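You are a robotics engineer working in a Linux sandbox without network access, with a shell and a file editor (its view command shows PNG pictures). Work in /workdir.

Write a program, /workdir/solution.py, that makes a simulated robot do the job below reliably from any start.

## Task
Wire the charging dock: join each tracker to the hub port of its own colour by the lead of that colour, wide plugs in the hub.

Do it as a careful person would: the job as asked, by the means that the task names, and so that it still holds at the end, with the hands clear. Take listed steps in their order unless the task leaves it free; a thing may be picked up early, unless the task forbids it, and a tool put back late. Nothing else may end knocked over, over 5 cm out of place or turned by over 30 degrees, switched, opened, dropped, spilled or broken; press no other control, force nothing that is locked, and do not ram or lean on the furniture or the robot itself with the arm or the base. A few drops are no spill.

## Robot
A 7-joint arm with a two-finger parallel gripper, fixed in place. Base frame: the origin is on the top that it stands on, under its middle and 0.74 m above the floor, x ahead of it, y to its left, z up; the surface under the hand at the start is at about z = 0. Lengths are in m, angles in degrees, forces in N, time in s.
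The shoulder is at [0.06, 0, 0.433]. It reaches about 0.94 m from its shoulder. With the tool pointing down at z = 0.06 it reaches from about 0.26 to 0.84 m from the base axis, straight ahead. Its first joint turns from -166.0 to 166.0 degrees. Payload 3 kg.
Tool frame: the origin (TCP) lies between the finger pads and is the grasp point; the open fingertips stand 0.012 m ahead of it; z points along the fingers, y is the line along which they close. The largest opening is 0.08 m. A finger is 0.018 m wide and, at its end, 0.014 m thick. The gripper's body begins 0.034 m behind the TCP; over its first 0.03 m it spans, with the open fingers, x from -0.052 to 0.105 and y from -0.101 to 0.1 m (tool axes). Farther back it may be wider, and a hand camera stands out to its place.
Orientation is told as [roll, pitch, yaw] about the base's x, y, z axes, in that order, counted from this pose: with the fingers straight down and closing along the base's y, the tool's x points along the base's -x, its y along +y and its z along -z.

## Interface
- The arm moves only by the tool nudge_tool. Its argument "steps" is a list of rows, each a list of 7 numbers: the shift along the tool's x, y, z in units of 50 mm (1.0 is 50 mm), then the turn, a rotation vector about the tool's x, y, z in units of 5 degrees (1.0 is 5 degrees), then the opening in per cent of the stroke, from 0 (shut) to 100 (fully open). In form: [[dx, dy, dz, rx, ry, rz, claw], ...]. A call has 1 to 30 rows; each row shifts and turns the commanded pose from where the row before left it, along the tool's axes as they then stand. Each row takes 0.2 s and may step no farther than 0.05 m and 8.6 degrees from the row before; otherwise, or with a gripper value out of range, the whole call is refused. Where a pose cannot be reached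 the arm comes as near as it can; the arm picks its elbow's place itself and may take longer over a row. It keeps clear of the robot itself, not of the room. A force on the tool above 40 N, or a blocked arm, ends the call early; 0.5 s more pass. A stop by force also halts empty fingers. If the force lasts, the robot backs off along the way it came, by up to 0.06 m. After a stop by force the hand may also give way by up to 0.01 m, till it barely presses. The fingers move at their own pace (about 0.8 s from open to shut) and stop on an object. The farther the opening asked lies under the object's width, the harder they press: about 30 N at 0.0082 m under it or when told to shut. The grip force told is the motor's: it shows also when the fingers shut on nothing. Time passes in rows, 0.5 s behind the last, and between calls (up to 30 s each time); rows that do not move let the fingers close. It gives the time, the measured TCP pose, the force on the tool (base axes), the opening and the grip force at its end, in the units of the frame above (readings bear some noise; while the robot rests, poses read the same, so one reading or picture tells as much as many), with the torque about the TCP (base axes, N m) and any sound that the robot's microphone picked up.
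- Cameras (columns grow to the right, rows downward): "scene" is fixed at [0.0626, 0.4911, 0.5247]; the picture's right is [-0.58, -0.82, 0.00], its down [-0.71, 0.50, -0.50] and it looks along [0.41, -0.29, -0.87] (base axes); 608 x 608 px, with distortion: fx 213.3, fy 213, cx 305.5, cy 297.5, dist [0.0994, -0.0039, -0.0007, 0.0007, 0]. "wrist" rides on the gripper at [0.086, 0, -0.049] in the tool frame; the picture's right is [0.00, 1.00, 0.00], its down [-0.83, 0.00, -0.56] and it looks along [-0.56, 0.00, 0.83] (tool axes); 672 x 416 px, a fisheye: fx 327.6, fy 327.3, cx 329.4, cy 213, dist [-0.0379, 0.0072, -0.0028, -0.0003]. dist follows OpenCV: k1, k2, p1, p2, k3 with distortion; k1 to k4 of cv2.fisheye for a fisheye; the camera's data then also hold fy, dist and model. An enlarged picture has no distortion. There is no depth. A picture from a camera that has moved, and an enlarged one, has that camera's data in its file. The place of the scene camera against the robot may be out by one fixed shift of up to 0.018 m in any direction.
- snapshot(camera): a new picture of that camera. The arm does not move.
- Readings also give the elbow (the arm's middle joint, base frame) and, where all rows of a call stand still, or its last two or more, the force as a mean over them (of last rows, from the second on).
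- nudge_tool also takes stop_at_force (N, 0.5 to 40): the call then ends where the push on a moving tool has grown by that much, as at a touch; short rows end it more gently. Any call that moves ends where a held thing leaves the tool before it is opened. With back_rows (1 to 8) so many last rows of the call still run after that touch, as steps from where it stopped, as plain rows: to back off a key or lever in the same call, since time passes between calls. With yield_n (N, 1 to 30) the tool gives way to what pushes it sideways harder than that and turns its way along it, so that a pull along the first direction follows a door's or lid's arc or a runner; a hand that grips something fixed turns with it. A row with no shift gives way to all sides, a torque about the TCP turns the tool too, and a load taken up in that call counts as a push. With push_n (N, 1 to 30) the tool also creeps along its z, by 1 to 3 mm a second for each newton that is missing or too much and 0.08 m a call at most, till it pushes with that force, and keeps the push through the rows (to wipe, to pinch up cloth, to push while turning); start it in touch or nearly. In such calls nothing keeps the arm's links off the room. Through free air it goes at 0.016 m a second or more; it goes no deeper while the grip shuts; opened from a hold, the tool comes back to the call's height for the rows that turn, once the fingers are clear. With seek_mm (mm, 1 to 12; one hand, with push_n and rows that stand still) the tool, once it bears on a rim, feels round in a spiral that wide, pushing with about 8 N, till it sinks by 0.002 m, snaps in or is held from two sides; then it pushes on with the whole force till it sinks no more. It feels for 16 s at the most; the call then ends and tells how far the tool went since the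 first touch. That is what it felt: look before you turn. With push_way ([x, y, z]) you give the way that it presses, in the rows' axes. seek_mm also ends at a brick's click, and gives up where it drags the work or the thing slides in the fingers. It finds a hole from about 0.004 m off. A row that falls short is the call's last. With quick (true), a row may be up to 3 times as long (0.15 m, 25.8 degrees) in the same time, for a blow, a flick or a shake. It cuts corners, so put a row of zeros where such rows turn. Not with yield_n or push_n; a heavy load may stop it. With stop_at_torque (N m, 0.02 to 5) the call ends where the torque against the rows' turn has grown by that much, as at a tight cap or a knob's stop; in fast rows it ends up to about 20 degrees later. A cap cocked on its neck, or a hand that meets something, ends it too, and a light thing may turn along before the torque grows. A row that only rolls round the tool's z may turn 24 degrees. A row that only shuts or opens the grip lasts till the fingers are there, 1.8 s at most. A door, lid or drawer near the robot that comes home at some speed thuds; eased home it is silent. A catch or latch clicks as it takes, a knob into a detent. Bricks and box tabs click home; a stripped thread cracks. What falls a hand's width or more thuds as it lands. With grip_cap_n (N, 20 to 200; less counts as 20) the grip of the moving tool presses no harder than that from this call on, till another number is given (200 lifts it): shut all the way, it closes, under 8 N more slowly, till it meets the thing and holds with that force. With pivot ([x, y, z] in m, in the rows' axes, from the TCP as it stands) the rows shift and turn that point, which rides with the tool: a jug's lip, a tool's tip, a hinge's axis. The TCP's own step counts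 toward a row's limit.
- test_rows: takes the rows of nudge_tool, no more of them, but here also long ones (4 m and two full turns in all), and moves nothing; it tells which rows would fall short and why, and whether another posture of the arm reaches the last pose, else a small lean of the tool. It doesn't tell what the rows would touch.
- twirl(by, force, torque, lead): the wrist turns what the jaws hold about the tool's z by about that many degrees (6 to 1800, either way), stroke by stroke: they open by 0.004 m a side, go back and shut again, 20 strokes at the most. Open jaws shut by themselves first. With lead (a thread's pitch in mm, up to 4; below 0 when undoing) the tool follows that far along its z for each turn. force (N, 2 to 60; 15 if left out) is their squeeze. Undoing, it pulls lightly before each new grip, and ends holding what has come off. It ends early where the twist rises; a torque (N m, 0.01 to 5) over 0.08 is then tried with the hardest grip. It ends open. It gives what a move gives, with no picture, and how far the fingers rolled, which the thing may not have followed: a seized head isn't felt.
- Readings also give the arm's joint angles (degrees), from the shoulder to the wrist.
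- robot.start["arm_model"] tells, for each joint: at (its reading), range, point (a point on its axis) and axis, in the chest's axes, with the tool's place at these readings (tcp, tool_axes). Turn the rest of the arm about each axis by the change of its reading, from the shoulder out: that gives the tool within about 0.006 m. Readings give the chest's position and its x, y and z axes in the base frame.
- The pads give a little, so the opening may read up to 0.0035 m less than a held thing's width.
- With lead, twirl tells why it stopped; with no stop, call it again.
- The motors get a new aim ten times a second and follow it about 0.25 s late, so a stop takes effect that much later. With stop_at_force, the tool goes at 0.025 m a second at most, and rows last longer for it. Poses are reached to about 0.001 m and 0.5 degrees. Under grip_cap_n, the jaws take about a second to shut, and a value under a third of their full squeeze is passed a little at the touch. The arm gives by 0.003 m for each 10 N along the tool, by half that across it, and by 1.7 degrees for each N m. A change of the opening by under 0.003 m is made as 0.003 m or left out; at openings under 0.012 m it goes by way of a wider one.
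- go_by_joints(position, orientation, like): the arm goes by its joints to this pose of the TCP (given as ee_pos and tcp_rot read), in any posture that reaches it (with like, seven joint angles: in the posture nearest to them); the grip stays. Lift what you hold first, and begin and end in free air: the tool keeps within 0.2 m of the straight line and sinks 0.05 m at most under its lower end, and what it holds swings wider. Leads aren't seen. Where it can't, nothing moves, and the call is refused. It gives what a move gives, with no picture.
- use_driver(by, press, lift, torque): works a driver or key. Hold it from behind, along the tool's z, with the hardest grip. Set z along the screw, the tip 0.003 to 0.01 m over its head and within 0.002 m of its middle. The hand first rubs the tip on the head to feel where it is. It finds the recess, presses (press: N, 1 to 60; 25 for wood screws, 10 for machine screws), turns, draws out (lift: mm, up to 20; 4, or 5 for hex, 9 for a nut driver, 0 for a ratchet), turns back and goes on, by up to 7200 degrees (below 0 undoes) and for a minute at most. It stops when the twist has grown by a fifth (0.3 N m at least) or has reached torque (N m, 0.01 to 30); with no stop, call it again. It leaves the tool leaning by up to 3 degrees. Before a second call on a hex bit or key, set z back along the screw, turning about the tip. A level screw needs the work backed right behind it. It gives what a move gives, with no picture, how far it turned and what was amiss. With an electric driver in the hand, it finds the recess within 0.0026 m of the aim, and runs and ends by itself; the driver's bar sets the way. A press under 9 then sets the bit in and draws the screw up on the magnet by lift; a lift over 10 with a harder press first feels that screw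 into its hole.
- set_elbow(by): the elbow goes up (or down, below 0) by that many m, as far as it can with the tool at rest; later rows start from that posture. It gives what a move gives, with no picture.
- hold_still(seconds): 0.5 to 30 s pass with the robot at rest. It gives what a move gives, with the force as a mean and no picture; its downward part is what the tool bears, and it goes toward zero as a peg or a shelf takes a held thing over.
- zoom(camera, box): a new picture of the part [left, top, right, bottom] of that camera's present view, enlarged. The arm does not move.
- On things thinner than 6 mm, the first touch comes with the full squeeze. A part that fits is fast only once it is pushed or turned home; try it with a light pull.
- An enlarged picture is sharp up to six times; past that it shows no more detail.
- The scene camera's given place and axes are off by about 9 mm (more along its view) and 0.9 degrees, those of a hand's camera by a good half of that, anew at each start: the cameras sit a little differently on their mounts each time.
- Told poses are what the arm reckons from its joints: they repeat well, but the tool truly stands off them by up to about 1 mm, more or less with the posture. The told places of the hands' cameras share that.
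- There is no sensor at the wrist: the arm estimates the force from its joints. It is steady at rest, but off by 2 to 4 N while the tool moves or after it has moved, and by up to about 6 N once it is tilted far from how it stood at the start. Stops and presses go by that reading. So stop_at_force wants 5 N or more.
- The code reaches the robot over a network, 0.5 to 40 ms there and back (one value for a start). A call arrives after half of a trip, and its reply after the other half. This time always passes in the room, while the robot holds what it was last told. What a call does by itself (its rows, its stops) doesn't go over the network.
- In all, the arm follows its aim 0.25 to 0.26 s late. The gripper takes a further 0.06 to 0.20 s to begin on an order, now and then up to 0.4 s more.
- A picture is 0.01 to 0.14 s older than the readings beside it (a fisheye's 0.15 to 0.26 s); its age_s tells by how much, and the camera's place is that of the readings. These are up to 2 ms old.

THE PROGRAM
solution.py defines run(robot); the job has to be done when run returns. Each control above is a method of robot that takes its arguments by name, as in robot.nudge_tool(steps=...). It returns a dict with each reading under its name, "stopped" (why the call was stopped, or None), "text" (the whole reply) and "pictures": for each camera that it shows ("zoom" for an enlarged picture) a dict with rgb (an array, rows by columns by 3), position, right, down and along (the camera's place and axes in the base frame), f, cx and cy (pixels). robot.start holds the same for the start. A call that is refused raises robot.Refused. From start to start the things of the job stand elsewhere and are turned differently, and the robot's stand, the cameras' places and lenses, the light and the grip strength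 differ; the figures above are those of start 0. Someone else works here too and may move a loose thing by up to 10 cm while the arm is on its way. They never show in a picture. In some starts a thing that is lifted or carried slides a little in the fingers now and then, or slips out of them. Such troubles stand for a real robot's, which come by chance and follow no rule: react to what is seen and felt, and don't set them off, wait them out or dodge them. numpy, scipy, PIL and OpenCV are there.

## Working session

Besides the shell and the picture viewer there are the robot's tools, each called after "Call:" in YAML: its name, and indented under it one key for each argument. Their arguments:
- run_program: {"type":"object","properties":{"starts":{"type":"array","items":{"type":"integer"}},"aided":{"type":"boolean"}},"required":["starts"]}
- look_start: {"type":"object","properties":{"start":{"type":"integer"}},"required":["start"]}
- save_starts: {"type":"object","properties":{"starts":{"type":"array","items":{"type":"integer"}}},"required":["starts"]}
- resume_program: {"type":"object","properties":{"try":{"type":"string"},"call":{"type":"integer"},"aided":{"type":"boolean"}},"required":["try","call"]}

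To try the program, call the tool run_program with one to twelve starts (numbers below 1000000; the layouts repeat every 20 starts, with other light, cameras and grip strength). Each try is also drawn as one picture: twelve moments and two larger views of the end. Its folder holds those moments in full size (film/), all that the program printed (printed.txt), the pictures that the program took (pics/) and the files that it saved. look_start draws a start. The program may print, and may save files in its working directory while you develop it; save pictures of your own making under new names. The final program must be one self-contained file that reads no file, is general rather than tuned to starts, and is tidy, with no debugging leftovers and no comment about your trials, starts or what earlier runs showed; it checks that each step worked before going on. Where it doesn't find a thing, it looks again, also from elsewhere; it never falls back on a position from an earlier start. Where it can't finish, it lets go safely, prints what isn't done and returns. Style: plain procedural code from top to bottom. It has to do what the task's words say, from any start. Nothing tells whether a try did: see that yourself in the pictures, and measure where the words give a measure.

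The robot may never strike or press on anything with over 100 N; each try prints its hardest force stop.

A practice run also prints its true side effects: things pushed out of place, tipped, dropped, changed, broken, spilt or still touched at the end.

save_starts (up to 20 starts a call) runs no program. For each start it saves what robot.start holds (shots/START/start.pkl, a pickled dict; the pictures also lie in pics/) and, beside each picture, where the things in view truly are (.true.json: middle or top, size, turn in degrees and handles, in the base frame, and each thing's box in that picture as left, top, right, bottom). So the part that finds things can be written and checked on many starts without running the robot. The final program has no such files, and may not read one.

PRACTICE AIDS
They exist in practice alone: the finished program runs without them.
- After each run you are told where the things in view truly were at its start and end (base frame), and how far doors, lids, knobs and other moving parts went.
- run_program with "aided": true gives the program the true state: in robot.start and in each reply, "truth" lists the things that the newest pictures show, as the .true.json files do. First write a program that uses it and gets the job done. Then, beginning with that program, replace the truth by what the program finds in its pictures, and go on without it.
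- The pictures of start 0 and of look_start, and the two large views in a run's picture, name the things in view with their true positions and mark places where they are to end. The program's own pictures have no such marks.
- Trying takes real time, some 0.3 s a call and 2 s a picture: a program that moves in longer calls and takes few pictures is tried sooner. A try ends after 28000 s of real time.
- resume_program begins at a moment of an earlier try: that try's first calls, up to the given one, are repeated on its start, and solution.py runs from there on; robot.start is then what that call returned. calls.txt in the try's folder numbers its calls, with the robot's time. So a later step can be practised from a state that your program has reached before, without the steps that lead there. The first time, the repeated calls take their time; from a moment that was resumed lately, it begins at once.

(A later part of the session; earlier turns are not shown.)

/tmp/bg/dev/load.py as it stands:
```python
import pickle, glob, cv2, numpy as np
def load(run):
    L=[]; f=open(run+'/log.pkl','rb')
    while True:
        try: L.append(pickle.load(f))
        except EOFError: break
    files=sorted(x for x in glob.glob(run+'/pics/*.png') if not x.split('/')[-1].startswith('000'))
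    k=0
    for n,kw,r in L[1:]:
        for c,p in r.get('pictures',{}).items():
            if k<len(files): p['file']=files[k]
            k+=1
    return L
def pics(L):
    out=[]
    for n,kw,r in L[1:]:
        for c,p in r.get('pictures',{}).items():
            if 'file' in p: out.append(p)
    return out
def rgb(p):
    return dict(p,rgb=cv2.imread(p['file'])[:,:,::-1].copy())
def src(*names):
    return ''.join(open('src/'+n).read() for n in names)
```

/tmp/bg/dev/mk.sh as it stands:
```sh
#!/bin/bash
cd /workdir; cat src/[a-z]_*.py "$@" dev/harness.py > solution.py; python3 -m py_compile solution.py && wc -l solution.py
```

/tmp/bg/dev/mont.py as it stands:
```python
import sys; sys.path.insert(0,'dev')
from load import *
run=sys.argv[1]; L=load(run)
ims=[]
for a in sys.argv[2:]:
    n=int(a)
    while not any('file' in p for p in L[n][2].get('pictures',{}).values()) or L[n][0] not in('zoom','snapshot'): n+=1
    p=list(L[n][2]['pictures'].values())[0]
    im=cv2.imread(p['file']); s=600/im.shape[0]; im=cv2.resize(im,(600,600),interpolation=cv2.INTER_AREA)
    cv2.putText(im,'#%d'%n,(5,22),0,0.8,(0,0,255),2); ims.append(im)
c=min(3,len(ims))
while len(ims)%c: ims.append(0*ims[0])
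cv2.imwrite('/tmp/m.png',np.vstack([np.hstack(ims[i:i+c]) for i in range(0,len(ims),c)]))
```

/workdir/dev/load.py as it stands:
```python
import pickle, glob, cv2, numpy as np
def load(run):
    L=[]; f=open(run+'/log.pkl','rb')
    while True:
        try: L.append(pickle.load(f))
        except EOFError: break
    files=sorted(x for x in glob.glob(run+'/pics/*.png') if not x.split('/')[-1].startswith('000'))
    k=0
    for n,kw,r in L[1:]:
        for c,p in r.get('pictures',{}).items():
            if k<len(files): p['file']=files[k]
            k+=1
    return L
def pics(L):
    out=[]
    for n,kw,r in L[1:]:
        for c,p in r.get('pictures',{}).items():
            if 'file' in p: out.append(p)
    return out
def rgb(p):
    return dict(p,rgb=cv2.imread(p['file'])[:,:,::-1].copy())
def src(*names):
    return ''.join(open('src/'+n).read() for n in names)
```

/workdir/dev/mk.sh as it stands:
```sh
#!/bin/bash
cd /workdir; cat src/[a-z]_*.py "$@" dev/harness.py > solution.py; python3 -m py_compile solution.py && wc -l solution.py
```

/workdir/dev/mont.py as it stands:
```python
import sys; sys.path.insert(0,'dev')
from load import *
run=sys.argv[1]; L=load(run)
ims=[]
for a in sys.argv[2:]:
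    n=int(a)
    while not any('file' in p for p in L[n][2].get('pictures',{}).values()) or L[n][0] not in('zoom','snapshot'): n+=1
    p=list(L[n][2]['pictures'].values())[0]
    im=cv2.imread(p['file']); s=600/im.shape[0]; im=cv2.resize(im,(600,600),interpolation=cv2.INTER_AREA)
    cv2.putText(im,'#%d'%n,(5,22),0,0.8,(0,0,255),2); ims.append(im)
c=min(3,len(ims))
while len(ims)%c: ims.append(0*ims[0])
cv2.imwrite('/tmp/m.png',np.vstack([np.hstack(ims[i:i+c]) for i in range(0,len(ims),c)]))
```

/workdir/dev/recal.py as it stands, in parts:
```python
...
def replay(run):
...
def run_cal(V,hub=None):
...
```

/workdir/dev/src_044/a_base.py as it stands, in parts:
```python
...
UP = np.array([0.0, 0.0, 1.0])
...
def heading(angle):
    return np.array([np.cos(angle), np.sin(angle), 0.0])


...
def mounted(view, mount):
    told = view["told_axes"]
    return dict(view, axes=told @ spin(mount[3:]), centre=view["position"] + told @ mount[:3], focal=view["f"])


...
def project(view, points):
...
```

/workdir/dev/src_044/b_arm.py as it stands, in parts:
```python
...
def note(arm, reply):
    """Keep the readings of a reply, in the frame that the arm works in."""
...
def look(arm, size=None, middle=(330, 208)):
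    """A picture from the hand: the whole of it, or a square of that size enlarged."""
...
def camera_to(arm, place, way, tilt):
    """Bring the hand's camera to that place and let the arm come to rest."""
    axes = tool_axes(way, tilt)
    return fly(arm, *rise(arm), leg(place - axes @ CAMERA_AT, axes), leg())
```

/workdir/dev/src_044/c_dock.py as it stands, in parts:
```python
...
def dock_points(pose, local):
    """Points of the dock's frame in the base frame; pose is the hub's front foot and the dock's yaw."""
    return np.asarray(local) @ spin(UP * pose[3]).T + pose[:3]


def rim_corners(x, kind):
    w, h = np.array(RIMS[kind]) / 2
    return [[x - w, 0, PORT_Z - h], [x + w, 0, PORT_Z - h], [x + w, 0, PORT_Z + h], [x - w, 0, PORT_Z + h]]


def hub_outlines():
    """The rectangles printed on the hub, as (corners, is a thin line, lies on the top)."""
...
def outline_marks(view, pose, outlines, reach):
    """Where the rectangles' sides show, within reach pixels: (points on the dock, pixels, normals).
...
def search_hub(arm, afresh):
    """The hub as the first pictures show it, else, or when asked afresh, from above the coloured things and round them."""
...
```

```bash
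cd /workdir && head -24 runs/047_start264/trace.txt | cut -c1-200; python3 dev/mont.py runs/047_start264 2 4 6 8 10 12; cat dev/recal.py
```

```text
  #1 2.8 [0.4584, 0.3747, 0.1244] [-0.3, 46.1, 50.5] F [1.9, -0.8, 0.8] w 0.0799 0.1 [37, 55, 11, 81, -12, 91, 1]  
  #2 zoom {'camera': 'wrist', 'box': [160, 0, 500, 340]}
  #3 5.0 [0.3647, 0.2769, 0.1716] [-0.1, 13.9, 91.0] F [2.2, -0.2, 0.0] w 0.0799 0.0 [25, 14, 17, 146, -27, 33, -24]  
  #4 zoom {'camera': 'wrist', 'box': [160, 0, 500, 340]}
  #5 7.3 [0.2892, 0.347, 0.1144] [0.1, 50.7, 130.9] F [-0.3, -1.6, -1.0] w 0.0799 0.0 [54, 35, 17, 129, -58, 68, -12]  
  #6 zoom {'camera': 'wrist', 'box': [160, 0, 500, 340]}
  #7 9.2 [0.3142, 0.3817, 0.0914] [0.0, 61.1, 90.9] F [-0.2, -3.3, -1.4] w 0.0799 0.1 [54, 55, 13, 95, -31, 93, -6]  
  #8 zoom {'camera': 'wrist', 'box': [130, 0, 530, 400]}
  #9 10.7 [0.4305, 0.3831, 0.0919] [0.0, 61.1, 91.0] F [2.6, -1.7, -0.5] w 0.0799 0.1 [51, 62, 8, 79, -35, 97, -17]  
  #10 zoom {'camera': 'wrist', 'box': [130, 0, 530, 400]}
calibration [-6.41  7.41  1.26 -5.52  6.03 21.44] [374.79 273.4   -0.14  -5.82] 0.22 [120, 54, 30, 164, 180]
  #11 13.0 [0.5619, 0.3945, 0.087] [0.0, 58.0, 89.7] F [1.7, -1.6, -0.7] w 0.0799 0.1 [50, 91, 0, 25, -36, 111, -38]  
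  #12 zoom {'camera': 'wrist', 'box': [150, 0, 510, 360]}
  #13 16.1 [0.1759, 0.3968, 0.0862] [0.3, 58.1, 90.2] F [2.0, -0.4, -1.6] w 0.0799 0.0 [60, 52, 19, 104, -22, 87, 4]  
  #14 zoom {'camera': 'wrist', 'box': [150, 0, 510, 360]}
rims [0.82 0.84 0.83 0.8  0.82 0.17]
calibration [-5.97  7.2   1.27 -5.77  4.66 18.85] [374.69 273.26  -0.03  -1.94] 0.29 [130, 54, 30, 184, 204, 20, 38]
discs [0.118, 0.19, -0.118, -0.262, -0.19] [[0.4, 0.14, -0.81, -1.07, -0.2], [0.02, 0.22, -0.04, -0.63, -0.02], [-1.11, -1.14, -0.33, 0.39, -0.2], [-0.81, -0.16, 0.4, -0.44, -0.2], [-0.0, -0.01, -0.01
{('green', 'wide'): -0.058, ('red', 'wide'): -0.029, ('yellow', 'wide'): 0.0, ('white', 'wide'): 0.029, ('blue', 'wide'): 0.058, ('red', 'narrow'): 0.118, ('yellow', 'narrow'): 0.19, ('blue', 'narrow'
  #15 18.3 [0.1433, 0.4641, 0.185] [0.0, 29.3, 90.0] F [1.3, -1.7, -0.5] w 0.0216 0.0 [55, 29, 27, 120, -18, 65, 5]  
  #16 zoom {'camera': 'wrist', 'box': [165, 5, 495, 335]}
  #17 21.2 [0.3543, 0.4639, 0.1853] [-0.1, 29.0, 90.0] F [-0.1, -1.6, 0.6] w 0.0216 0.1 [45, 36, 18, 104, -25, 70, -12]  
  #18 zoom {'camera': 'wrist', 'box': [165, 5, 495, 335]}
  #19 23.8 [0.5649, 0.4627, 0.1851] [-0.1, 29.0, 90.0] F [1.8, 0.8, 0.3] w 0.0216 0.0 [40, 57, 11, 66, -28, 82, -31]  
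"""replay measure_dock on a run's pictures"""
import sys,re,glob,io,contextlib; sys.path.insert(0,'dev')
from load import *
np.set_printoptions(suppress=True,linewidth=200,legacy='1.25')
exec(''.join(open(f).read() for f in sorted(glob.glob('src/[a-z]_*.py'))))
def replay(run):
    L=load(run)
    n=[int(m[1]) for l in open(run+'/trace.txt') for m in [re.match(r'\s+#(\d+)',l)] if m]
    last=0; cal=None
    for l in open(run+'/trace.txt'):
        m=re.match(r'\s+#(\d+)',l)
        if m: last=int(m[1])
        if l.startswith('calibration'): cal=last
    zs=[i for i in range(1,cal+1) if L[i][0]=='zoom'][-7:]
    V=[]
    for i in zs:
        p=list(L[i][2]['pictures'].values())[0]
        v=make_view(rgb(p)); v['age']=p.get('age_s'); V.append(v)
    g=[re.findall(r'\[(.*?)\]',l) for l in open(run+'/trace.txt') if l.startswith('calibration')][-1]; p=np.array(g[1].split(),float)/1000
    V[0]['hub']=dict(middle=dock_points(p,[0,-0.012,HUB_TOP]),yaw=p[3],order=['green','red','yellow','white','blue'])
    return V
def run_cal(V,hub=None):
    global look,camera_to,work_from
    it=iter(V); look=lambda *a:next(it); camera_to=lambda *a:True
    out={}
    def work_from(arm,o,F): out['pose']=np.r_[o,np.arctan2(F[1,0],F[0,0])]
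    hub=V[0]['hub']
    arm={}
    ports=measure_dock(arm,hub)
    return arm.get('mount'),out.get('pose'),ports
if __name__=='__main__':
    for run in sys.argv[1:]:
        V=replay(run); print(run,[v['age'] for v in V])
        mount,pose,ports=run_cal(V)
        outlines=hub_outlines()+[(rim_corners(x,'narrow'),True,False) for (c,k),x in ports.items() if k=='narrow']
        ims=[]
        for v in V:
            m=mounted(v,mount); im=v['rgb'][:,:,::-1].copy()
            loc,found,nor=outline_marks(m,pose,outlines,3)
            r=((project(m,dock_points(pose,loc))-found)*nor).sum(1)
            print(len(r),np.round([np.median(np.abs(r)),np.mean(r)],2), np.round([np.mean(r*nor[:,0]),np.mean(r*nor[:,1])],2))
            im=cv2.resize(im,None,fx=2,fy=2,interpolation=cv2.INTER_CUBIC)
            for o in outlines:
                cv2.polylines(im,[np.round((project(m,dock_points(pose,o[0]))*2+0.5)*16).astype(np.int32)],True,(255,0,255),1,cv2.LINE_AA,4)
            c=(project(m,dock_points(pose,np.array([0 if len(ims)<5 else (0.15 if len(ims)==5 else -0.19),0,0.045])))*2).astype(int)
            ims.append(cv2.getRectSubPix(im,(900,560),tuple(map(float,c))))
        cv2.imwrite('/tmp/m.png',np.vstack([np.hstack(ims[i:i+2]) for i in (0,2,4)]))
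```

View /tmp/m.png

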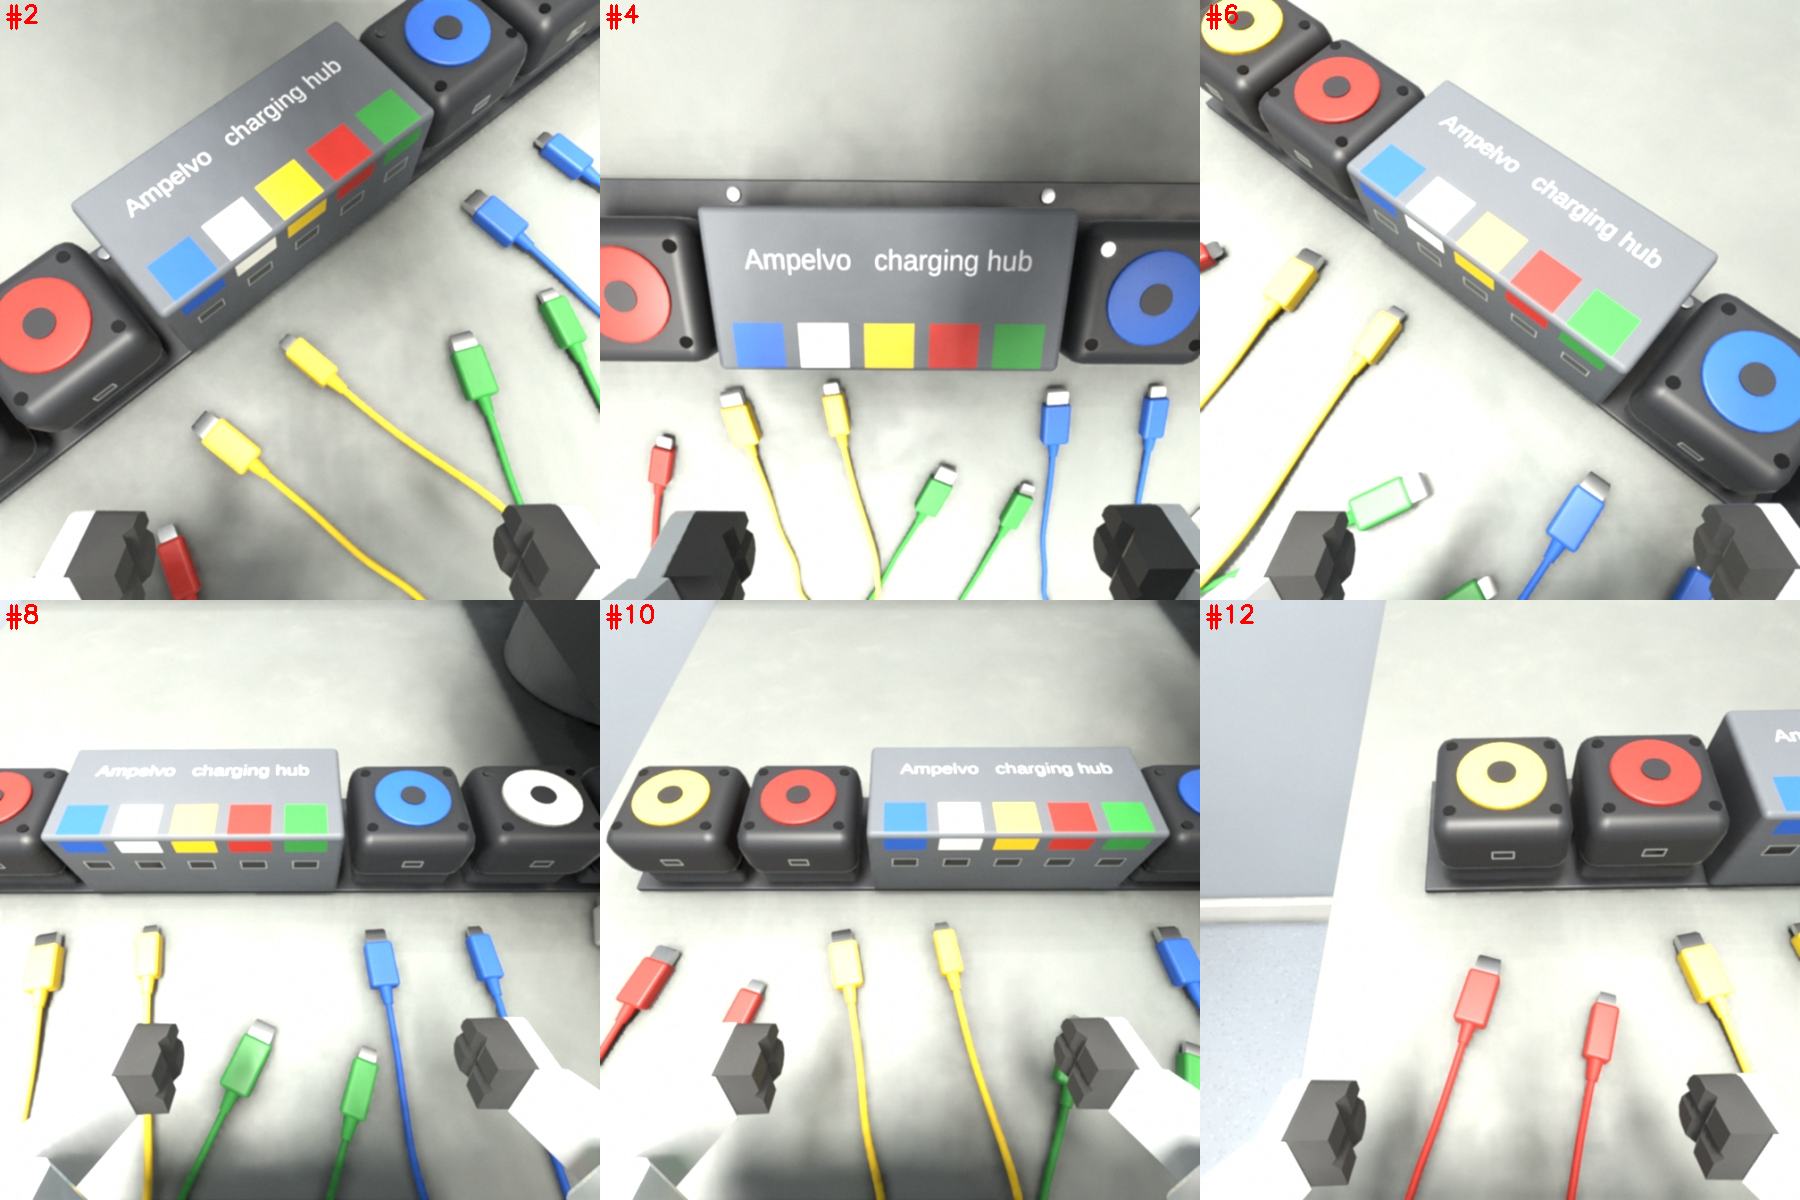

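```bash
cd /workdir && python3 dev/recal.py runs/047_start264; for r in runs/04[12]_start264; do grep calibration $r/trace.txt; done
```

```text
runs/047_start264 [0.235, 0.248, 0.249, 0.224, 0.234, 0.228, 0.219]
calibration [-6.41  7.41  1.26 -5.52  6.03 21.44] [374.79 273.4   -0.14  -5.82] 0.22 [120, 54, 30, 164, 180]
rims [0.82 0.84 0.83 0.8  0.82 0.17]
calibration [-5.97  7.2   1.27 -5.77  4.66 18.85] [374.69 273.26  -0.03  -1.94] 0.29 [130, 54, 30, 184, 204, 20, 38]
discs [0.118, 0.19, -0.118, -0.262, -0.19] [[0.4, 0.14, -0.81, -1.07, -0.2], [0.02, 0.22, -0.04, -0.63, -0.02], [-1.11, -1.14, -0.33, 0.39, -0.2], [-0.81, -0.16, 0.4, -0.44, -0.2], [-0.0, -0.01, -0.01, -0.0, 0.2]]
130 [ 0.31 -0.  ] [ 0.02 -0.1 ]
54 [ 0.56 -0.  ] [-0.47  0.17]
30 [ 0.31 -0.  ] [ 0.18 -0.25]
184 [ 0.19 -0.  ] [-0.05 -0.1 ]
204 [0.27 0.  ] [0.12 0.17]
20 [0.42 0.  ] [-0.01 -0.45]
38 [ 0.73 -0.  ] [-0.68  0.28]
calibration [-7.72  4.86 -2.61 -9.58  4.81 21.36 21.83] [375.96 271.75  -0.06  -5.87] 0.44 [111, 57, 33, 136, 171]
calibration [-7.07  6.03 -6.06 -2.58  2.74 17.26 43.97] [375.85 271.64  -0.01   0.12] 0.51 [117, 57, 30, 179, 195, 41, 44]
calibration [-6.15  5.62  2.11 -6.72  3.61 16.77] [374.78 271.79  -0.12  -2.23] 0.19 [120, 60, 60, 158, 174]
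calibration [-6.15  5.83  2.39 -5.27  3.59 16.83] [374.74 271.77  -0.22  -2.06] 0.23 [132, 60, 62, 184, 198, 28, 38]
```

View /tmp/m.png

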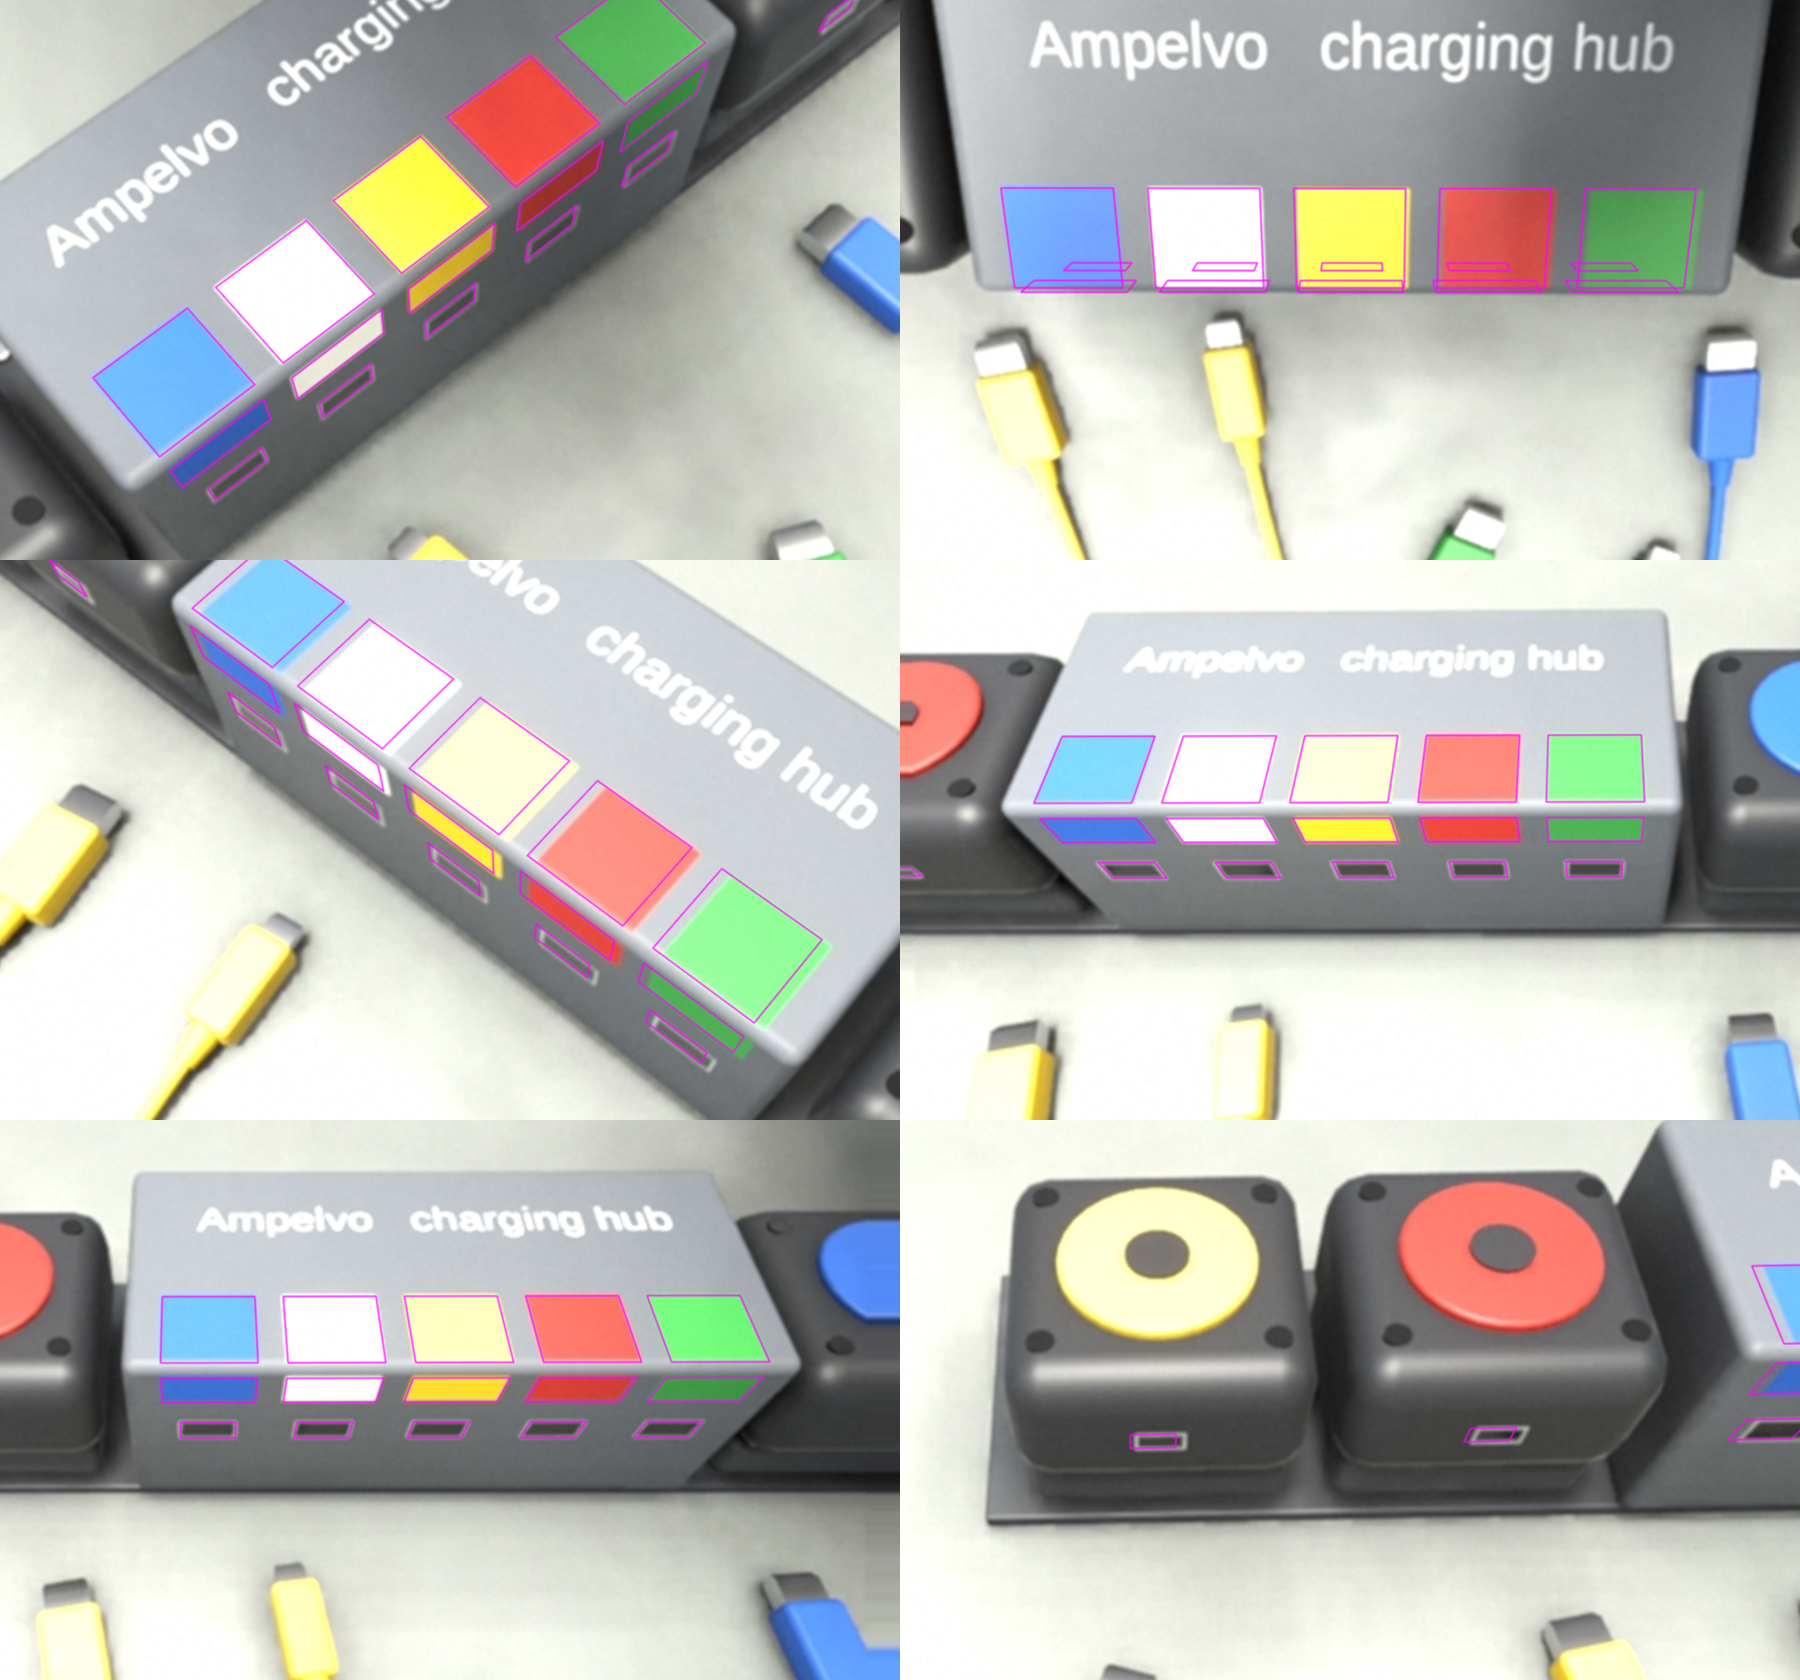

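```bash
cd /workdir && for r in runs/04[127]_start264; do echo $r; head -16 $r/trace.txt | grep -v zoom| cut -c1-170; done; diff <(sed -n '/^def measure_dock/,/return ports/p' dev/src_042/c_dock.py) <(sed -n '/^def measure_dock/,/return ports/p' src/c_dock.py); ls -d dev/src_*; python3 - <<'E'
import sys; sys.path.insert(0,'dev')
from load import *
for r in ('042','047'):
    L=load(f'runs/{r}_start264')
    for i in range(1,15):
        f,kw,q=L[i]
        if f=='zoom':
            p=q['pictures']['zoom']; print(r,i,np.round(p['position'],4),np.round(p['along'],4),p.get('age_s'))
        else: print(r,i,len(kw['steps']),np.round(kw['steps'][0],2),q['t'])
E
```

```text
runs/041_start264
  #1 3.5 [0.46, 0.3758, 0.1251] [0.2, 46.0, 50.8] F [-0.4, -1.6, -0.1] w 0.0799 0.1 [37, 56, 11, 80, -12, 92, 0]  
  #3 5.8 [0.3652, 0.2772, 0.1715] [0.0, 14.1, 91.1] F [1.2, -1.3, -1.1] w 0.0799 0.0 [25, 14, 17, 146, -27, 33, -24]  
  #5 8.8 [0.2885, 0.3458, 0.1134] [0.1, 51.2, 131.1] F [1.1, -0.8, -1.6] w 0.0799 0.0 [54, 35, 17, 129, -58, 68, -12]  
  #7 10.7 [0.3138, 0.3811, 0.0918] [0.4, 60.8, 91.4] F [2.2, -1.5, -0.5] w 0.0799 0.1 [54, 55, 14, 95, -31, 93, -6]  
  #9 12.2 [0.43, 0.3835, 0.0923] [-0.3, 61.1, 90.9] F [-0.2, -1.5, -0.4] w 0.0799 0.1 [51, 62, 8, 79, -36, 97, -17]  
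calibration [-7.72  4.86 -2.61 -9.58  4.81 21.36 21.83] [375.96 271.75  -0.06  -5.87] 0.44 [111, 57, 33, 136, 171]
  #11 14.6 [0.5639, 0.3928, 0.0873] [0.2, 58.0, 89.9] F [0.5, -1.9, -1.3] w 0.0799 0.1 [50, 90, -1, 26, -34, 110, -38]  
  #13 17.6 [0.1768, 0.395, 0.0847] [-0.1, 58.4, 89.7] F [1.4, -1.5, -0.7] w 0.0799 0.1 [63, 51, 16, 104, -21, 87, 3]  
rims [0.81 0.83 0.83 0.77 0.79 0.18]
runs/042_start264
  #1 2.9 [0.459, 0.3748, 0.1248] [-0.2, 46.1, 50.3] F [1.6, -1.6, -0.1] w 0.0799 0.1 [37, 56, 11, 80, -12, 91, 1]  
  #3 5.2 [0.3653, 0.276, 0.1709] [0.0, 14.1, 91.0] F [1.3, 0.3, -0.7] w 0.0799 0.0 [25, 14, 17, 146, -28, 33, -24]  
  #5 7.5 [0.2888, 0.3465, 0.1145] [-0.4, 50.8, 130.5] F [2.6, -2.6, -1.2] w 0.0799 0.0 [54, 35, 17, 129, -58, 68, -12]  
  #7 9.3 [0.3152, 0.381, 0.0914] [0.1, 61.0, 91.1] F [1.2, -2.8, -1.7] w 0.0799 0.1 [54, 55, 13, 95, -31, 93, -6]  
  #9 10.8 [0.4297, 0.3839, 0.0922] [0.1, 61.0, 91.2] F [1.6, -2.0, -0.7] w 0.0799 0.1 [51, 62, 8, 79, -35, 97, -17]  
calibration [-6.15  5.62  2.11 -6.72  3.61 16.77] [374.78 271.79  -0.12  -2.23] 0.19 [120, 60, 60, 158, 174]
  #11 13.2 [0.5626, 0.394, 0.0861] [-0.1, 58.2, 89.9] F [0.4, -0.9, -1.0] w 0.0799 0.1 [50, 91, 2, 24, -38, 111, -38]  
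  #13 16.2 [0.1736, 0.3947, 0.0871] [0.1, 58.3, 90.2] F [0.8, -1.3, -1.3] w 0.0799 0.1 [67, 50, 12, 105, -18, 86, 1]  
rims [0.8  0.83 0.82 0.82 0.83 0.17]
runs/047_start264
  #1 2.8 [0.4584, 0.3747, 0.1244] [-0.3, 46.1, 50.5] F [1.9, -0.8, 0.8] w 0.0799 0.1 [37, 55, 11, 81, -12, 91, 1]  
  #3 5.0 [0.3647, 0.2769, 0.1716] [-0.1, 13.9, 91.0] F [2.2, -0.2, 0.0] w 0.0799 0.0 [25, 14, 17, 146, -27, 33, -24]  
  #5 7.3 [0.2892, 0.347, 0.1144] [0.1, 50.7, 130.9] F [-0.3, -1.6, -1.0] w 0.0799 0.0 [54, 35, 17, 129, -58, 68, -12]  
  #7 9.2 [0.3142, 0.3817, 0.0914] [0.0, 61.1, 90.9] F [-0.2, -3.3, -1.4] w 0.0799 0.1 [54, 55, 13, 95, -31, 93, -6]  
  #9 10.7 [0.4305, 0.3831, 0.0919] [0.0, 61.1, 91.0] F [2.6, -1.7, -0.5] w 0.0799 0.1 [51, 62, 8, 79, -35, 97, -17]  
calibration [-6.41  7.41  1.26 -5.52  6.03 21.44] [374.79 273.4   -0.14  -5.82] 0.22 [120, 54, 30, 164, 180]
  #11 13.0 [0.5619, 0.3945, 0.087] [0.0, 58.0, 89.7] F [1.7, -1.6, -0.7] w 0.0799 0.1 [50, 91, 0, 25, -36, 111, -38]  
  #13 16.1 [0.1759, 0.3968, 0.0862] [0.3, 58.1, 90.2] F [2.0, -0.4, -1.6] w 0.0799 0.0 [60, 52, 19, 104, -22, 87, 4]  
rims [0.82 0.84 0.83 0.8  0.82 0.17]
dev/src_013
dev/src_014
dev/src_015
dev/src_017
dev/src_018
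dev/src_019
dev/src_022
dev/src_023
dev/src_024
dev/src_025
dev/src_034
dev/src_035
dev/src_037
dev/src_041
dev/src_042
dev/src_043
dev/src_044
042 1 10 [  0.15   0.45   0.44   0.45   0.95  -1.06 100.  ] 2.9
042 2 [0.4425 0.3564 0.2212] [-0.1293 -0.16   -0.9786] 0.219
042 3 8 [ 3.60e-01  3.00e-02  1.90e-01  5.80e-01 -8.80e-01 -1.01e+00  1.00e+02] 5.2
042 4 [0.3664 0.2049 0.2399] [-0.0067  0.345  -0.9386] 0.219
042 5 8 [ -0.24   0.22   0.11   0.62   1.01  -0.98 100.  ] 7.5
042 6 [0.2989 0.3344 0.2127] [ 0.1897 -0.2129 -0.9585] 0.243
042 7 6 [-9.00e-02 -1.70e-01  3.00e-02 -1.32e+00  3.90e-01  8.90e-01  1.00e+02] 9.3
042 8 [0.3151 0.3825 0.1909] [ 0.0073 -0.4499 -0.893 ] 0.221
042 9 4 [-0.0e+00 -7.6e-01 -1.0e-02  1.0e-02  0.0e+00 -0.0e+00  1.0e+02] 10.8
042 10 [0.4292 0.3854 0.1917] [ 0.0071 -0.4497 -0.8932] 0.221
042 11 5 [-4.0e-02 -7.3e-01 -2.0e-02 -5.0e-02 -1.5e-01  3.0e-02  1.0e+02] 13.2
042 12 [0.562  0.3906 0.1851] [ 0.0011 -0.4063 -0.9138] 0.242
042 13 10 [ -0.     0.86  -0.    -0.    -0.     0.   100.  ] 16.2
042 14 [0.1735 0.3917 0.1864] [-3.000e-04 -4.073e-01 -9.133e-01] 0.23
047 1 10 [  0.15   0.45   0.44   0.45   0.95  -1.06 100.  ] 2.8
047 2 [0.4419 0.3562 0.2208] [-0.1278 -0.1605 -0.9788] 0.235
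047 3 8 [ 3.60e-01  3.00e-02  1.90e-01  5.80e-01 -8.80e-01 -1.01e+00  1.00e+02] 5.0
047 4 [0.3656 0.2057 0.2404] [-0.0048  0.3473 -0.9377] 0.248
047 5 8 [ -0.24   0.22   0.11   0.62   1.01  -0.98 100.  ] 7.3
047 6 [0.2999 0.335  0.2125] [ 0.1838 -0.2152 -0.9591] 0.249
047 7 6 [-1.00e-01 -1.70e-01  3.00e-02 -1.32e+00  3.90e-01  9.00e-01  1.00e+02] 9.2
047 8 [0.314  0.3835 0.1909] [ 0.0074 -0.4523 -0.8918] 0.224
047 9 4 [ 0.0e+00 -7.7e-01 -0.0e+00  1.0e-02 -0.0e+00 -1.0e-02  1.0e+02] 10.7
047 10 [0.43   0.3849 0.1915] [ 0.0072 -0.452  -0.892 ] 0.234
047 11 5 [-5.0e-02 -7.3e-01 -3.0e-02 -6.0e-02 -1.5e-01  4.0e-02  1.0e+02] 13.0
047 12 [0.5617 0.3908 0.1866] [-0.0025 -0.4036 -0.9149] 0.228
047 13 10 [ -0.     0.86  -0.    -0.    -0.     0.   100.  ] 16.1
047 14 [0.1756 0.393  0.1856] [-0.0041 -0.4044 -0.9146] 0.219
```

```bash
cd /workdir && cat > /tmp/c2.py <<'E'
import sys; sys.path.insert(0,'dev')
exec(open('dev/recal.py').read().split("if __name__")[0])
V=replay('runs/047_start264')
mount=np.array([-6.15,5.83,2.39,-5.27,3.59,16.83])/1000; pose=np.array([374.74,271.77,-0.22,-2.06])/1000
outlines=hub_outlines()+[(rim_corners(x,'narrow'),True,False) for x in (.118,.19,-.118,-.19,-.262)]
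def show(mount,pose,reach):
    for v in V:
        m=mounted(v,mount); loc,found,nor=outline_marks(m,pose,outlines,reach)
        r=((project(m,dock_points(pose,loc))-found)*nor).sum(1)
        print('  ',len(r),np.round([np.median(np.abs(r))],2), np.round([np.mean(r*nor[:,0]),np.mean(r*nor[:,1])],2))
show(mount,pose,4)
for reach in (4,3,3):
    marks=[outline_marks(mounted(v,mount),pose,outlines,reach) for v in V]
    mount,pose,e=fit_mount(V,marks,mount,pose); print(np.round(mount*1000,2),np.round(pose*1000,2),round(e,2),[len(m[0]) for m in marks])
show(mount,pose,3)
_f=fit_mount
def fit_mount(views,marks,m,p):
    r=_f(views,marks,m,p); print('fit',np.round(r[0]*1000,1),np.round(r[1]*1000,1),round(r[2],2),[len(m[0]) for m in marks]); return r
run_cal(V)
E
python3 /tmp/c2.py
```

```text
   126 [0.86] [-0.63  0.03]
   60 [0.37] [-0.3  -0.06]
   56 [1.98] [-0.29 -1.4 ]
   196 [0.64] [ 0.35 -0.04]
   204 [1.07] [0.64 0.51]
   36 [0.13] [-1.06 -0.4 ]
   38 [0.51] [-0.2   0.41]
[-6.2   6.84  1.49 -4.52  5.65 18.94] [374.51 272.75   0.08  -1.32] 0.42 [126, 60, 56, 196, 204, 36, 38]
[-6.01  7.27  1.33 -5.16  4.78 18.9 ] [374.69 273.22  -0.03  -1.93] 0.28 [132, 58, 30, 184, 204, 20, 38]
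[-5.97  7.22  1.28 -5.66  4.66 18.85] [374.69 273.25  -0.03  -1.94] 0.28 [130, 54, 30, 184, 204, 20, 38]
   130 [0.31] [ 0.02 -0.1 ]
   54 [0.56] [-0.47  0.17]
   30 [0.32] [ 0.18 -0.25]
   184 [0.19] [-0.05 -0.1 ]
   204 [0.27] [0.13 0.17]
   20 [0.42] [-0.01 -0.45]
   38 [0.73] [-0.68  0.28]
fit [-5.   9.4 -1.1  9.   3.1 17.4] [373.3 272.2   1.2  -2.3] 0.43 [6, 6, 6, 6, 6]
fit [-6.4  8.2  2.9  6.2  8.6 20.4] [373.8 272.1  -0.5  -5.6] 0.64 [60, 60, 60, 60, 60]
fit [-6.6  7.8  3.3  4.9  9.6 20.1] [373.8 272.1  -0.7  -5.6] 0.62 [60, 60, 60, 60, 60]
fit [-6.7  7.7  3.3  4.4  9.7 20.1] [373.8 272.2  -0.7  -5.4] 0.67 [60, 60, 60, 60, 60]
fit [-6.7  7.6  1.5 -1.3  8.3 21.7] [374.4 272.9  -0.   -5.1] 0.35 [120, 60, 70, 156, 162]
fit [-6.4  7.4  1.3 -5.5  6.  21.4] [374.8 273.4  -0.1  -5.8] 0.22 [120, 54, 30, 164, 180]
calibration [-6.41  7.41  1.26 -5.52  6.03 21.44] [374.79 273.4   -0.14  -5.82] 0.22 [120, 54, 30, 164, 180]
rims [0.82 0.84 0.83 0.8  0.82 0.17]
fit [-5.9  7.2  1.3 -5.7  4.5 19.1] [374.7 273.2  -0.   -2. ] 0.3 [130, 58, 30, 198, 204, 20, 38]
fit [-6.   7.2  1.3 -5.7  4.6 18.8] [374.7 273.3  -0.   -1.9] 0.29 [130, 54, 30, 184, 204, 20, 38]
fit [-6.   7.2  1.3 -5.8  4.7 18.9] [374.7 273.3  -0.   -1.9] 0.29 [130, 54, 30, 184, 204, 20, 38]
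calibration [-5.97  7.2   1.27 -5.77  4.66 18.85] [374.69 273.26  -0.03  -1.94] 0.29 [130, 54, 30, 184, 204, 20, 38]
discs [0.118, 0.19, -0.118, -0.262, -0.19] [[0.4, 0.14, -0.81, -1.07, -0.2], [0.02, 0.22, -0.04, -0.63, -0.02], [-1.11, -1.14, -0.33, 0.39, -0.2], [-0.81, -0.16, 0.4, -0.44, -0.2], [-0.0, -0.01, -0.01, -0.0, 0.2]]
```

```bash
cd /workdir && cat > dev/z_rest.py <<'E'


def run(robot):
    arm = {"robot": robot, "mount": np.zeros(6), "opening": 0.08, "origin": np.zeros(3), "frame": np.eye(3), "popped": False, "snapped": False}
    note(arm, robot.start)
    hub = search_hub(arm, False)
    for rep in range(2):
      for turn, slant, aside in ((-0.7, 30, 0), (0, -15, 0), (0.7, 35, 0), (0, 45, -0.06), (0, 45, 0.06)):
        way = heading(hub["yaw"] - np.pi / 2 + turn)
        back = UP * np.cos(np.radians(slant)) - way * np.sin(np.radians(slant))
        camera_to(arm, hub["middle"] + heading(hub["yaw"]) * aside + 0.19 * back, way, max(14, slant + 16))
        a = look(arm, 340, (330, 150))
        a2 = look(arm, 340, (330, 150))
        note(arm, robot.hold_still(seconds=1.0))
        b = look(arm, 340, (330, 150))
        out = []
        for u in (a, a2):
            P = hub["middle"]; c = project(b, P)
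            cut = lambda v: cv2.getRectSubPix(np.float32(v["rgb"].max(2)), (256, 256), tuple(map(float, c)))
            s, _ = cv2.phaseCorrelate(cut(b), cut(u), cv2.createHanningWindow((256, 256), cv2.CV_32F))
            out.append((u["age_s"], "seen", np.round(s, 2), "told", np.round(project(u, P) - c, 2)))
        print("All", turn, slant, out)
E
dev/mk.sh dev/z_rest.py
```

```text
1890 solution.py
```

Call:
run_program:
  starts: [264,352]

```text
start 264: the program ran to its end; ended at 36 s after 50 calls; force stops 0; side effects: none; picture: runs/048_start264/film.png
truly, at the start (base frame, m): red lead middle [0.579, 0.437, 0.002]; wide red plug middle [0.579, 0.333, 0.005], turned 163.0 degrees; narrow red plug middle [0.522, 0.352, 0.005], turned 163.0 degrees; yellow lead middle [0.419, 0.416, 0.004]; wide yellow plug middle [0.467, 0.322, 0.005], turned -168.0 degrees; narrow yellow plug middle [0.408, 0.316, 0.005], turned -172.0 degrees; green lead middle [0.355, 0.471, 0.004]; wide green plug middle [0.347, 0.373, 0.005], turned 155.0 degrees; narrow green plug middle [0.292, 0.385, 0.005], turned 160.0 degrees; blue lead middle [0.236, 0.417, 0.002]; wide blue plug middle [0.274, 0.32, 0.005], turned -176.0 degrees; narrow blue plug middle [0.214, 0.317, 0.005], turned -176.0 degrees; white lead middle [0.136, 0.4, 0.002]; wide white plug middle [0.132, 0.296, 0.005], turned 161.0 degrees; narrow white plug middle [0.076, 0.317, 0.005], turned 161.0 degrees
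truly, at the end (base frame, m): red lead middle [0.579, 0.437, 0.002]; wide red plug middle [0.579, 0.333, 0.005], turned 163.0 degrees; narrow red plug middle [0.522, 0.352, 0.005], turned 163.0 degrees; yellow lead middle [0.419, 0.416, 0.004]; wide yellow plug middle [0.467, 0.322, 0.005], turned -168.0 degrees; narrow yellow plug middle [0.408, 0.316, 0.005], turned -172.0 degrees; green lead middle [0.355, 0.471, 0.004]; wide green plug middle [0.347, 0.373, 0.005], turned 155.0 degrees; narrow green plug middle [0.292, 0.385, 0.005], turned 160.0 degrees; blue lead middle [0.236, 0.417, 0.002]; wide blue plug middle [0.274, 0.32, 0.005], turned -176.0 degrees; narrow blue plug middle [0.214, 0.317, 0.005], turned -176.0 degrees; white lead middle [0.136, 0.4, 0.002]; wide white plug middle [0.132, 0.296, 0.005], turned 161.0 degrees; narrow white plug middle [0.076, 0.317, 0.005], turned 161.0 degrees
All -0.7 30 [(0.242, 'seen', array([-0.2 ,  0.24]), 'told', array([0.17, 0.11])), (0.239, 'seen', array([-0.24,  0.26]), 'told', array([0.15, 0.08]))]
All 0 -15 [(0.226, 'seen', array([ 0.09, -0.56]), 'told', array([0.07, 0.13])), (0.223, 'seen', array([ 0.17, -0.37]), 'told', array([ 0.06, -0.07]))]
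All 0.7 35 [(0.223, 'seen', array([-0.17,  0.66]), 'told', array([ 0.52, -0.01])), (0.22, 'seen', array([-0.37,  0.49]), 'told', array([ 0.48, -0.05]))]
All 0 45 [(0.219, 'seen', array([-1.77, -0.05]), 'told', array([-1.34,  0.39])), (0.249, 'seen', array([-1.75, -0.04]), 'told', array([-1.22,  0.37]))]
All 0 45 [(0.222, 'seen', array([-1.05, -0.02]), 'told', array([-0.74,  0.22])), (0.219, 'seen', array([-1.06,  0.07]), 'told', array([-0.24,  0.01]))]
All -0.7 30 [(0.239, 'seen', array([-1.26,  0.36]), 'told', array([-0.01, -0.2 ])), (0.246, 'seen', array([-0.85,  0.42]), 'told', array([ 0.03, -0.06]))]
All 0 -15 [(0.223, 'seen', array([-0.07, -0.76]), 'told', array([0.14, 0.26])), (0.243, 'seen', array([-0.05, -0.81]), 'told', array([0.1 , 0.08]))]
All 0.7 35 [(0.24, 'seen', array([0.98, 1.86]), 'told', array([ 0.25, -0.41])), (0.237, 'seen', array([0.83, 1.38]), 'told', array([ 0.09, -0.28]))]
All 0 45 [(0.236, 'seen', array([-1.53,  0.34]), 'told', array([-0.7,  0.3])), (0.233, 'seen', array([-1.41,  0.55]), 'told', array([-0.62,  0.24]))]
All 0 45 [(0.23, 'seen', array([-2.46, -0.37]), 'told', array([0.91, 0.14])), (0.227, 'seen', array([-2.24, -0.24]), 'told', array([0.62, 0.48]))]
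real s 44 cpu 2.0

start 352: the program ran to its end; ended at 36 s after 50 calls; force stops 0; side effects: none; picture: runs/048_start352/film.png
truly, at the start (base frame, m): red lead middle [0.545, 0.437, 0.003]; wide red plug middle [0.608, 0.361, 0.005], turned -162.0 degrees; narrow red plug middle [0.555, 0.328, 0.005], turned -163.0 degrees; yellow lead middle [0.497, 0.455, 0.003]; wide yellow plug middle [0.496, 0.351, 0.005], turned 166.0 degrees; narrow yellow plug middle [0.441, 0.369, 0.005], turned 162.0 degrees; green lead middle [0.393, 0.397, 0.002]; wide green plug middle [0.415, 0.296, 0.005], turned 176.0 degrees; narrow green plug middle [0.356, 0.301, 0.005], turned 176.0 degrees; blue lead middle [0.225, 0.413, 0.002]; wide blue plug middle [0.253, 0.313, 0.005], turned 178.0 degrees; narrow blue plug middle [0.193, 0.316, 0.005], turned 178.0 degrees; white lead middle [0.104, 0.513, 0.002]; wide white plug middle [0.162, 0.426, 0.005], turned -163.0 degrees; narrow white plug middle [0.104, 0.41, 0.005], turned -163.0 degrees; cooler middle [-0.059, 0.443, 0.053], turned -180.0 degrees
truly, at the end (base frame, m): red lead middle [0.545, 0.437, 0.003]; wide red plug middle [0.608, 0.361, 0.005], turned -162.0 degrees; narrow red plug middle [0.555, 0.328, 0.005], turned -163.0 degrees; yellow lead middle [0.497, 0.455, 0.003]; wide yellow plug middle [0.496, 0.351, 0.005], turned 166.0 degrees; narrow yellow plug middle [0.441, 0.369, 0.005], turned 162.0 degrees; green lead middle [0.393, 0.397, 0.002]; wide green plug middle [0.415, 0.296, 0.005], turned 176.0 degrees; narrow green plug middle [0.356, 0.301, 0.005], turned 176.0 degrees; blue lead middle [0.225, 0.413, 0.002]; wide blue plug middle [0.253, 0.313, 0.005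], turned 178.0 degrees; narrow blue plug middle [0.193, 0.316, 0.005], turned 178.0 degrees; white lead middle [0.104, 0.513, 0.002]; wide white plug middle [0.162, 0.426, 0.005], turned -163.0 degrees; narrow white plug middle [0.104, 0.41, 0.005], turned -163.0 degrees
All -0.7 30 [(0.221, 'seen', array([1.07, 2.18]), 'told', array([-0.03,  0.28])), (0.238, 'seen', array([1.33, 2.01]), 'told', array([-0.13,  0.35]))]
All 0 -15 [(0.218, 'seen', array([ 0.28, -0.26]), 'told', array([ 0.16, -0.07])), (0.225, 'seen', array([ 0.25, -0.29]), 'told', array([ 0.11, -0.21]))]
All 0.7 35 [(0.238, 'seen', array([0.45, 0.84]), 'told', array([0.4 , 0.38])), (0.221, 'seen', array([0.24, 0.47]), 'told', array([0.59, 0.46]))]
All 0 45 [(0.247, 'seen', array([-1.93,  0.06]), 'told', array([-0.45,  0.2 ])), (0.23, 'seen', array([-1.59,  0.3 ]), 'told', array([-0.25,  0.33]))]
All 0 45 [(0.222, 'seen', array([0.09, 0.02]), 'told', array([ 0.17, -0.07])), (0.228, 'seen', array([0.3 , 0.12]), 'told', array([-0.02, -0.01]))]
All -0.7 30 [(0.218, 'seen', array([ 1.56, -0.33]), 'told', array([ 2.58, -0.27])), (0.224, 'seen', array([ 1.88, -0.23]), 'told', array([ 2.63, -0.24]))]
All 0 -15 [(0.238, 'seen', array([-0.31, -0.33]), 'told', array([0.13, 0.04])), (0.244, 'seen', array([-0.22, -0.19]), 'told', array([ 0.09, -0.15]))]
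All 0.7 35 [(0.234, 'seen', array([ 0.44, -0.26]), 'told', array([ 0.12, -0.25])), (0.241, 'seen', array([ 0.44, -0.12]), 'told', array([ 0.16, -0.05]))]
All 0 45 [(0.22, 'seen', array([-1.76,  0.47]), 'told', array([-0.48,  0.48])), (0.216, 'seen', array([-1.52,  0.55]), 'told', array([-0.38,  0.2 ]))]
All 0 45 [(0.235, 'seen', array([0.64, 0.33]), 'told', array([0.62, 0.21])), (0.231, 'seen', array([0.59, 0.32]), 'told', array([0.65, 0.02]))]
real s 44 cpu 1.8
```

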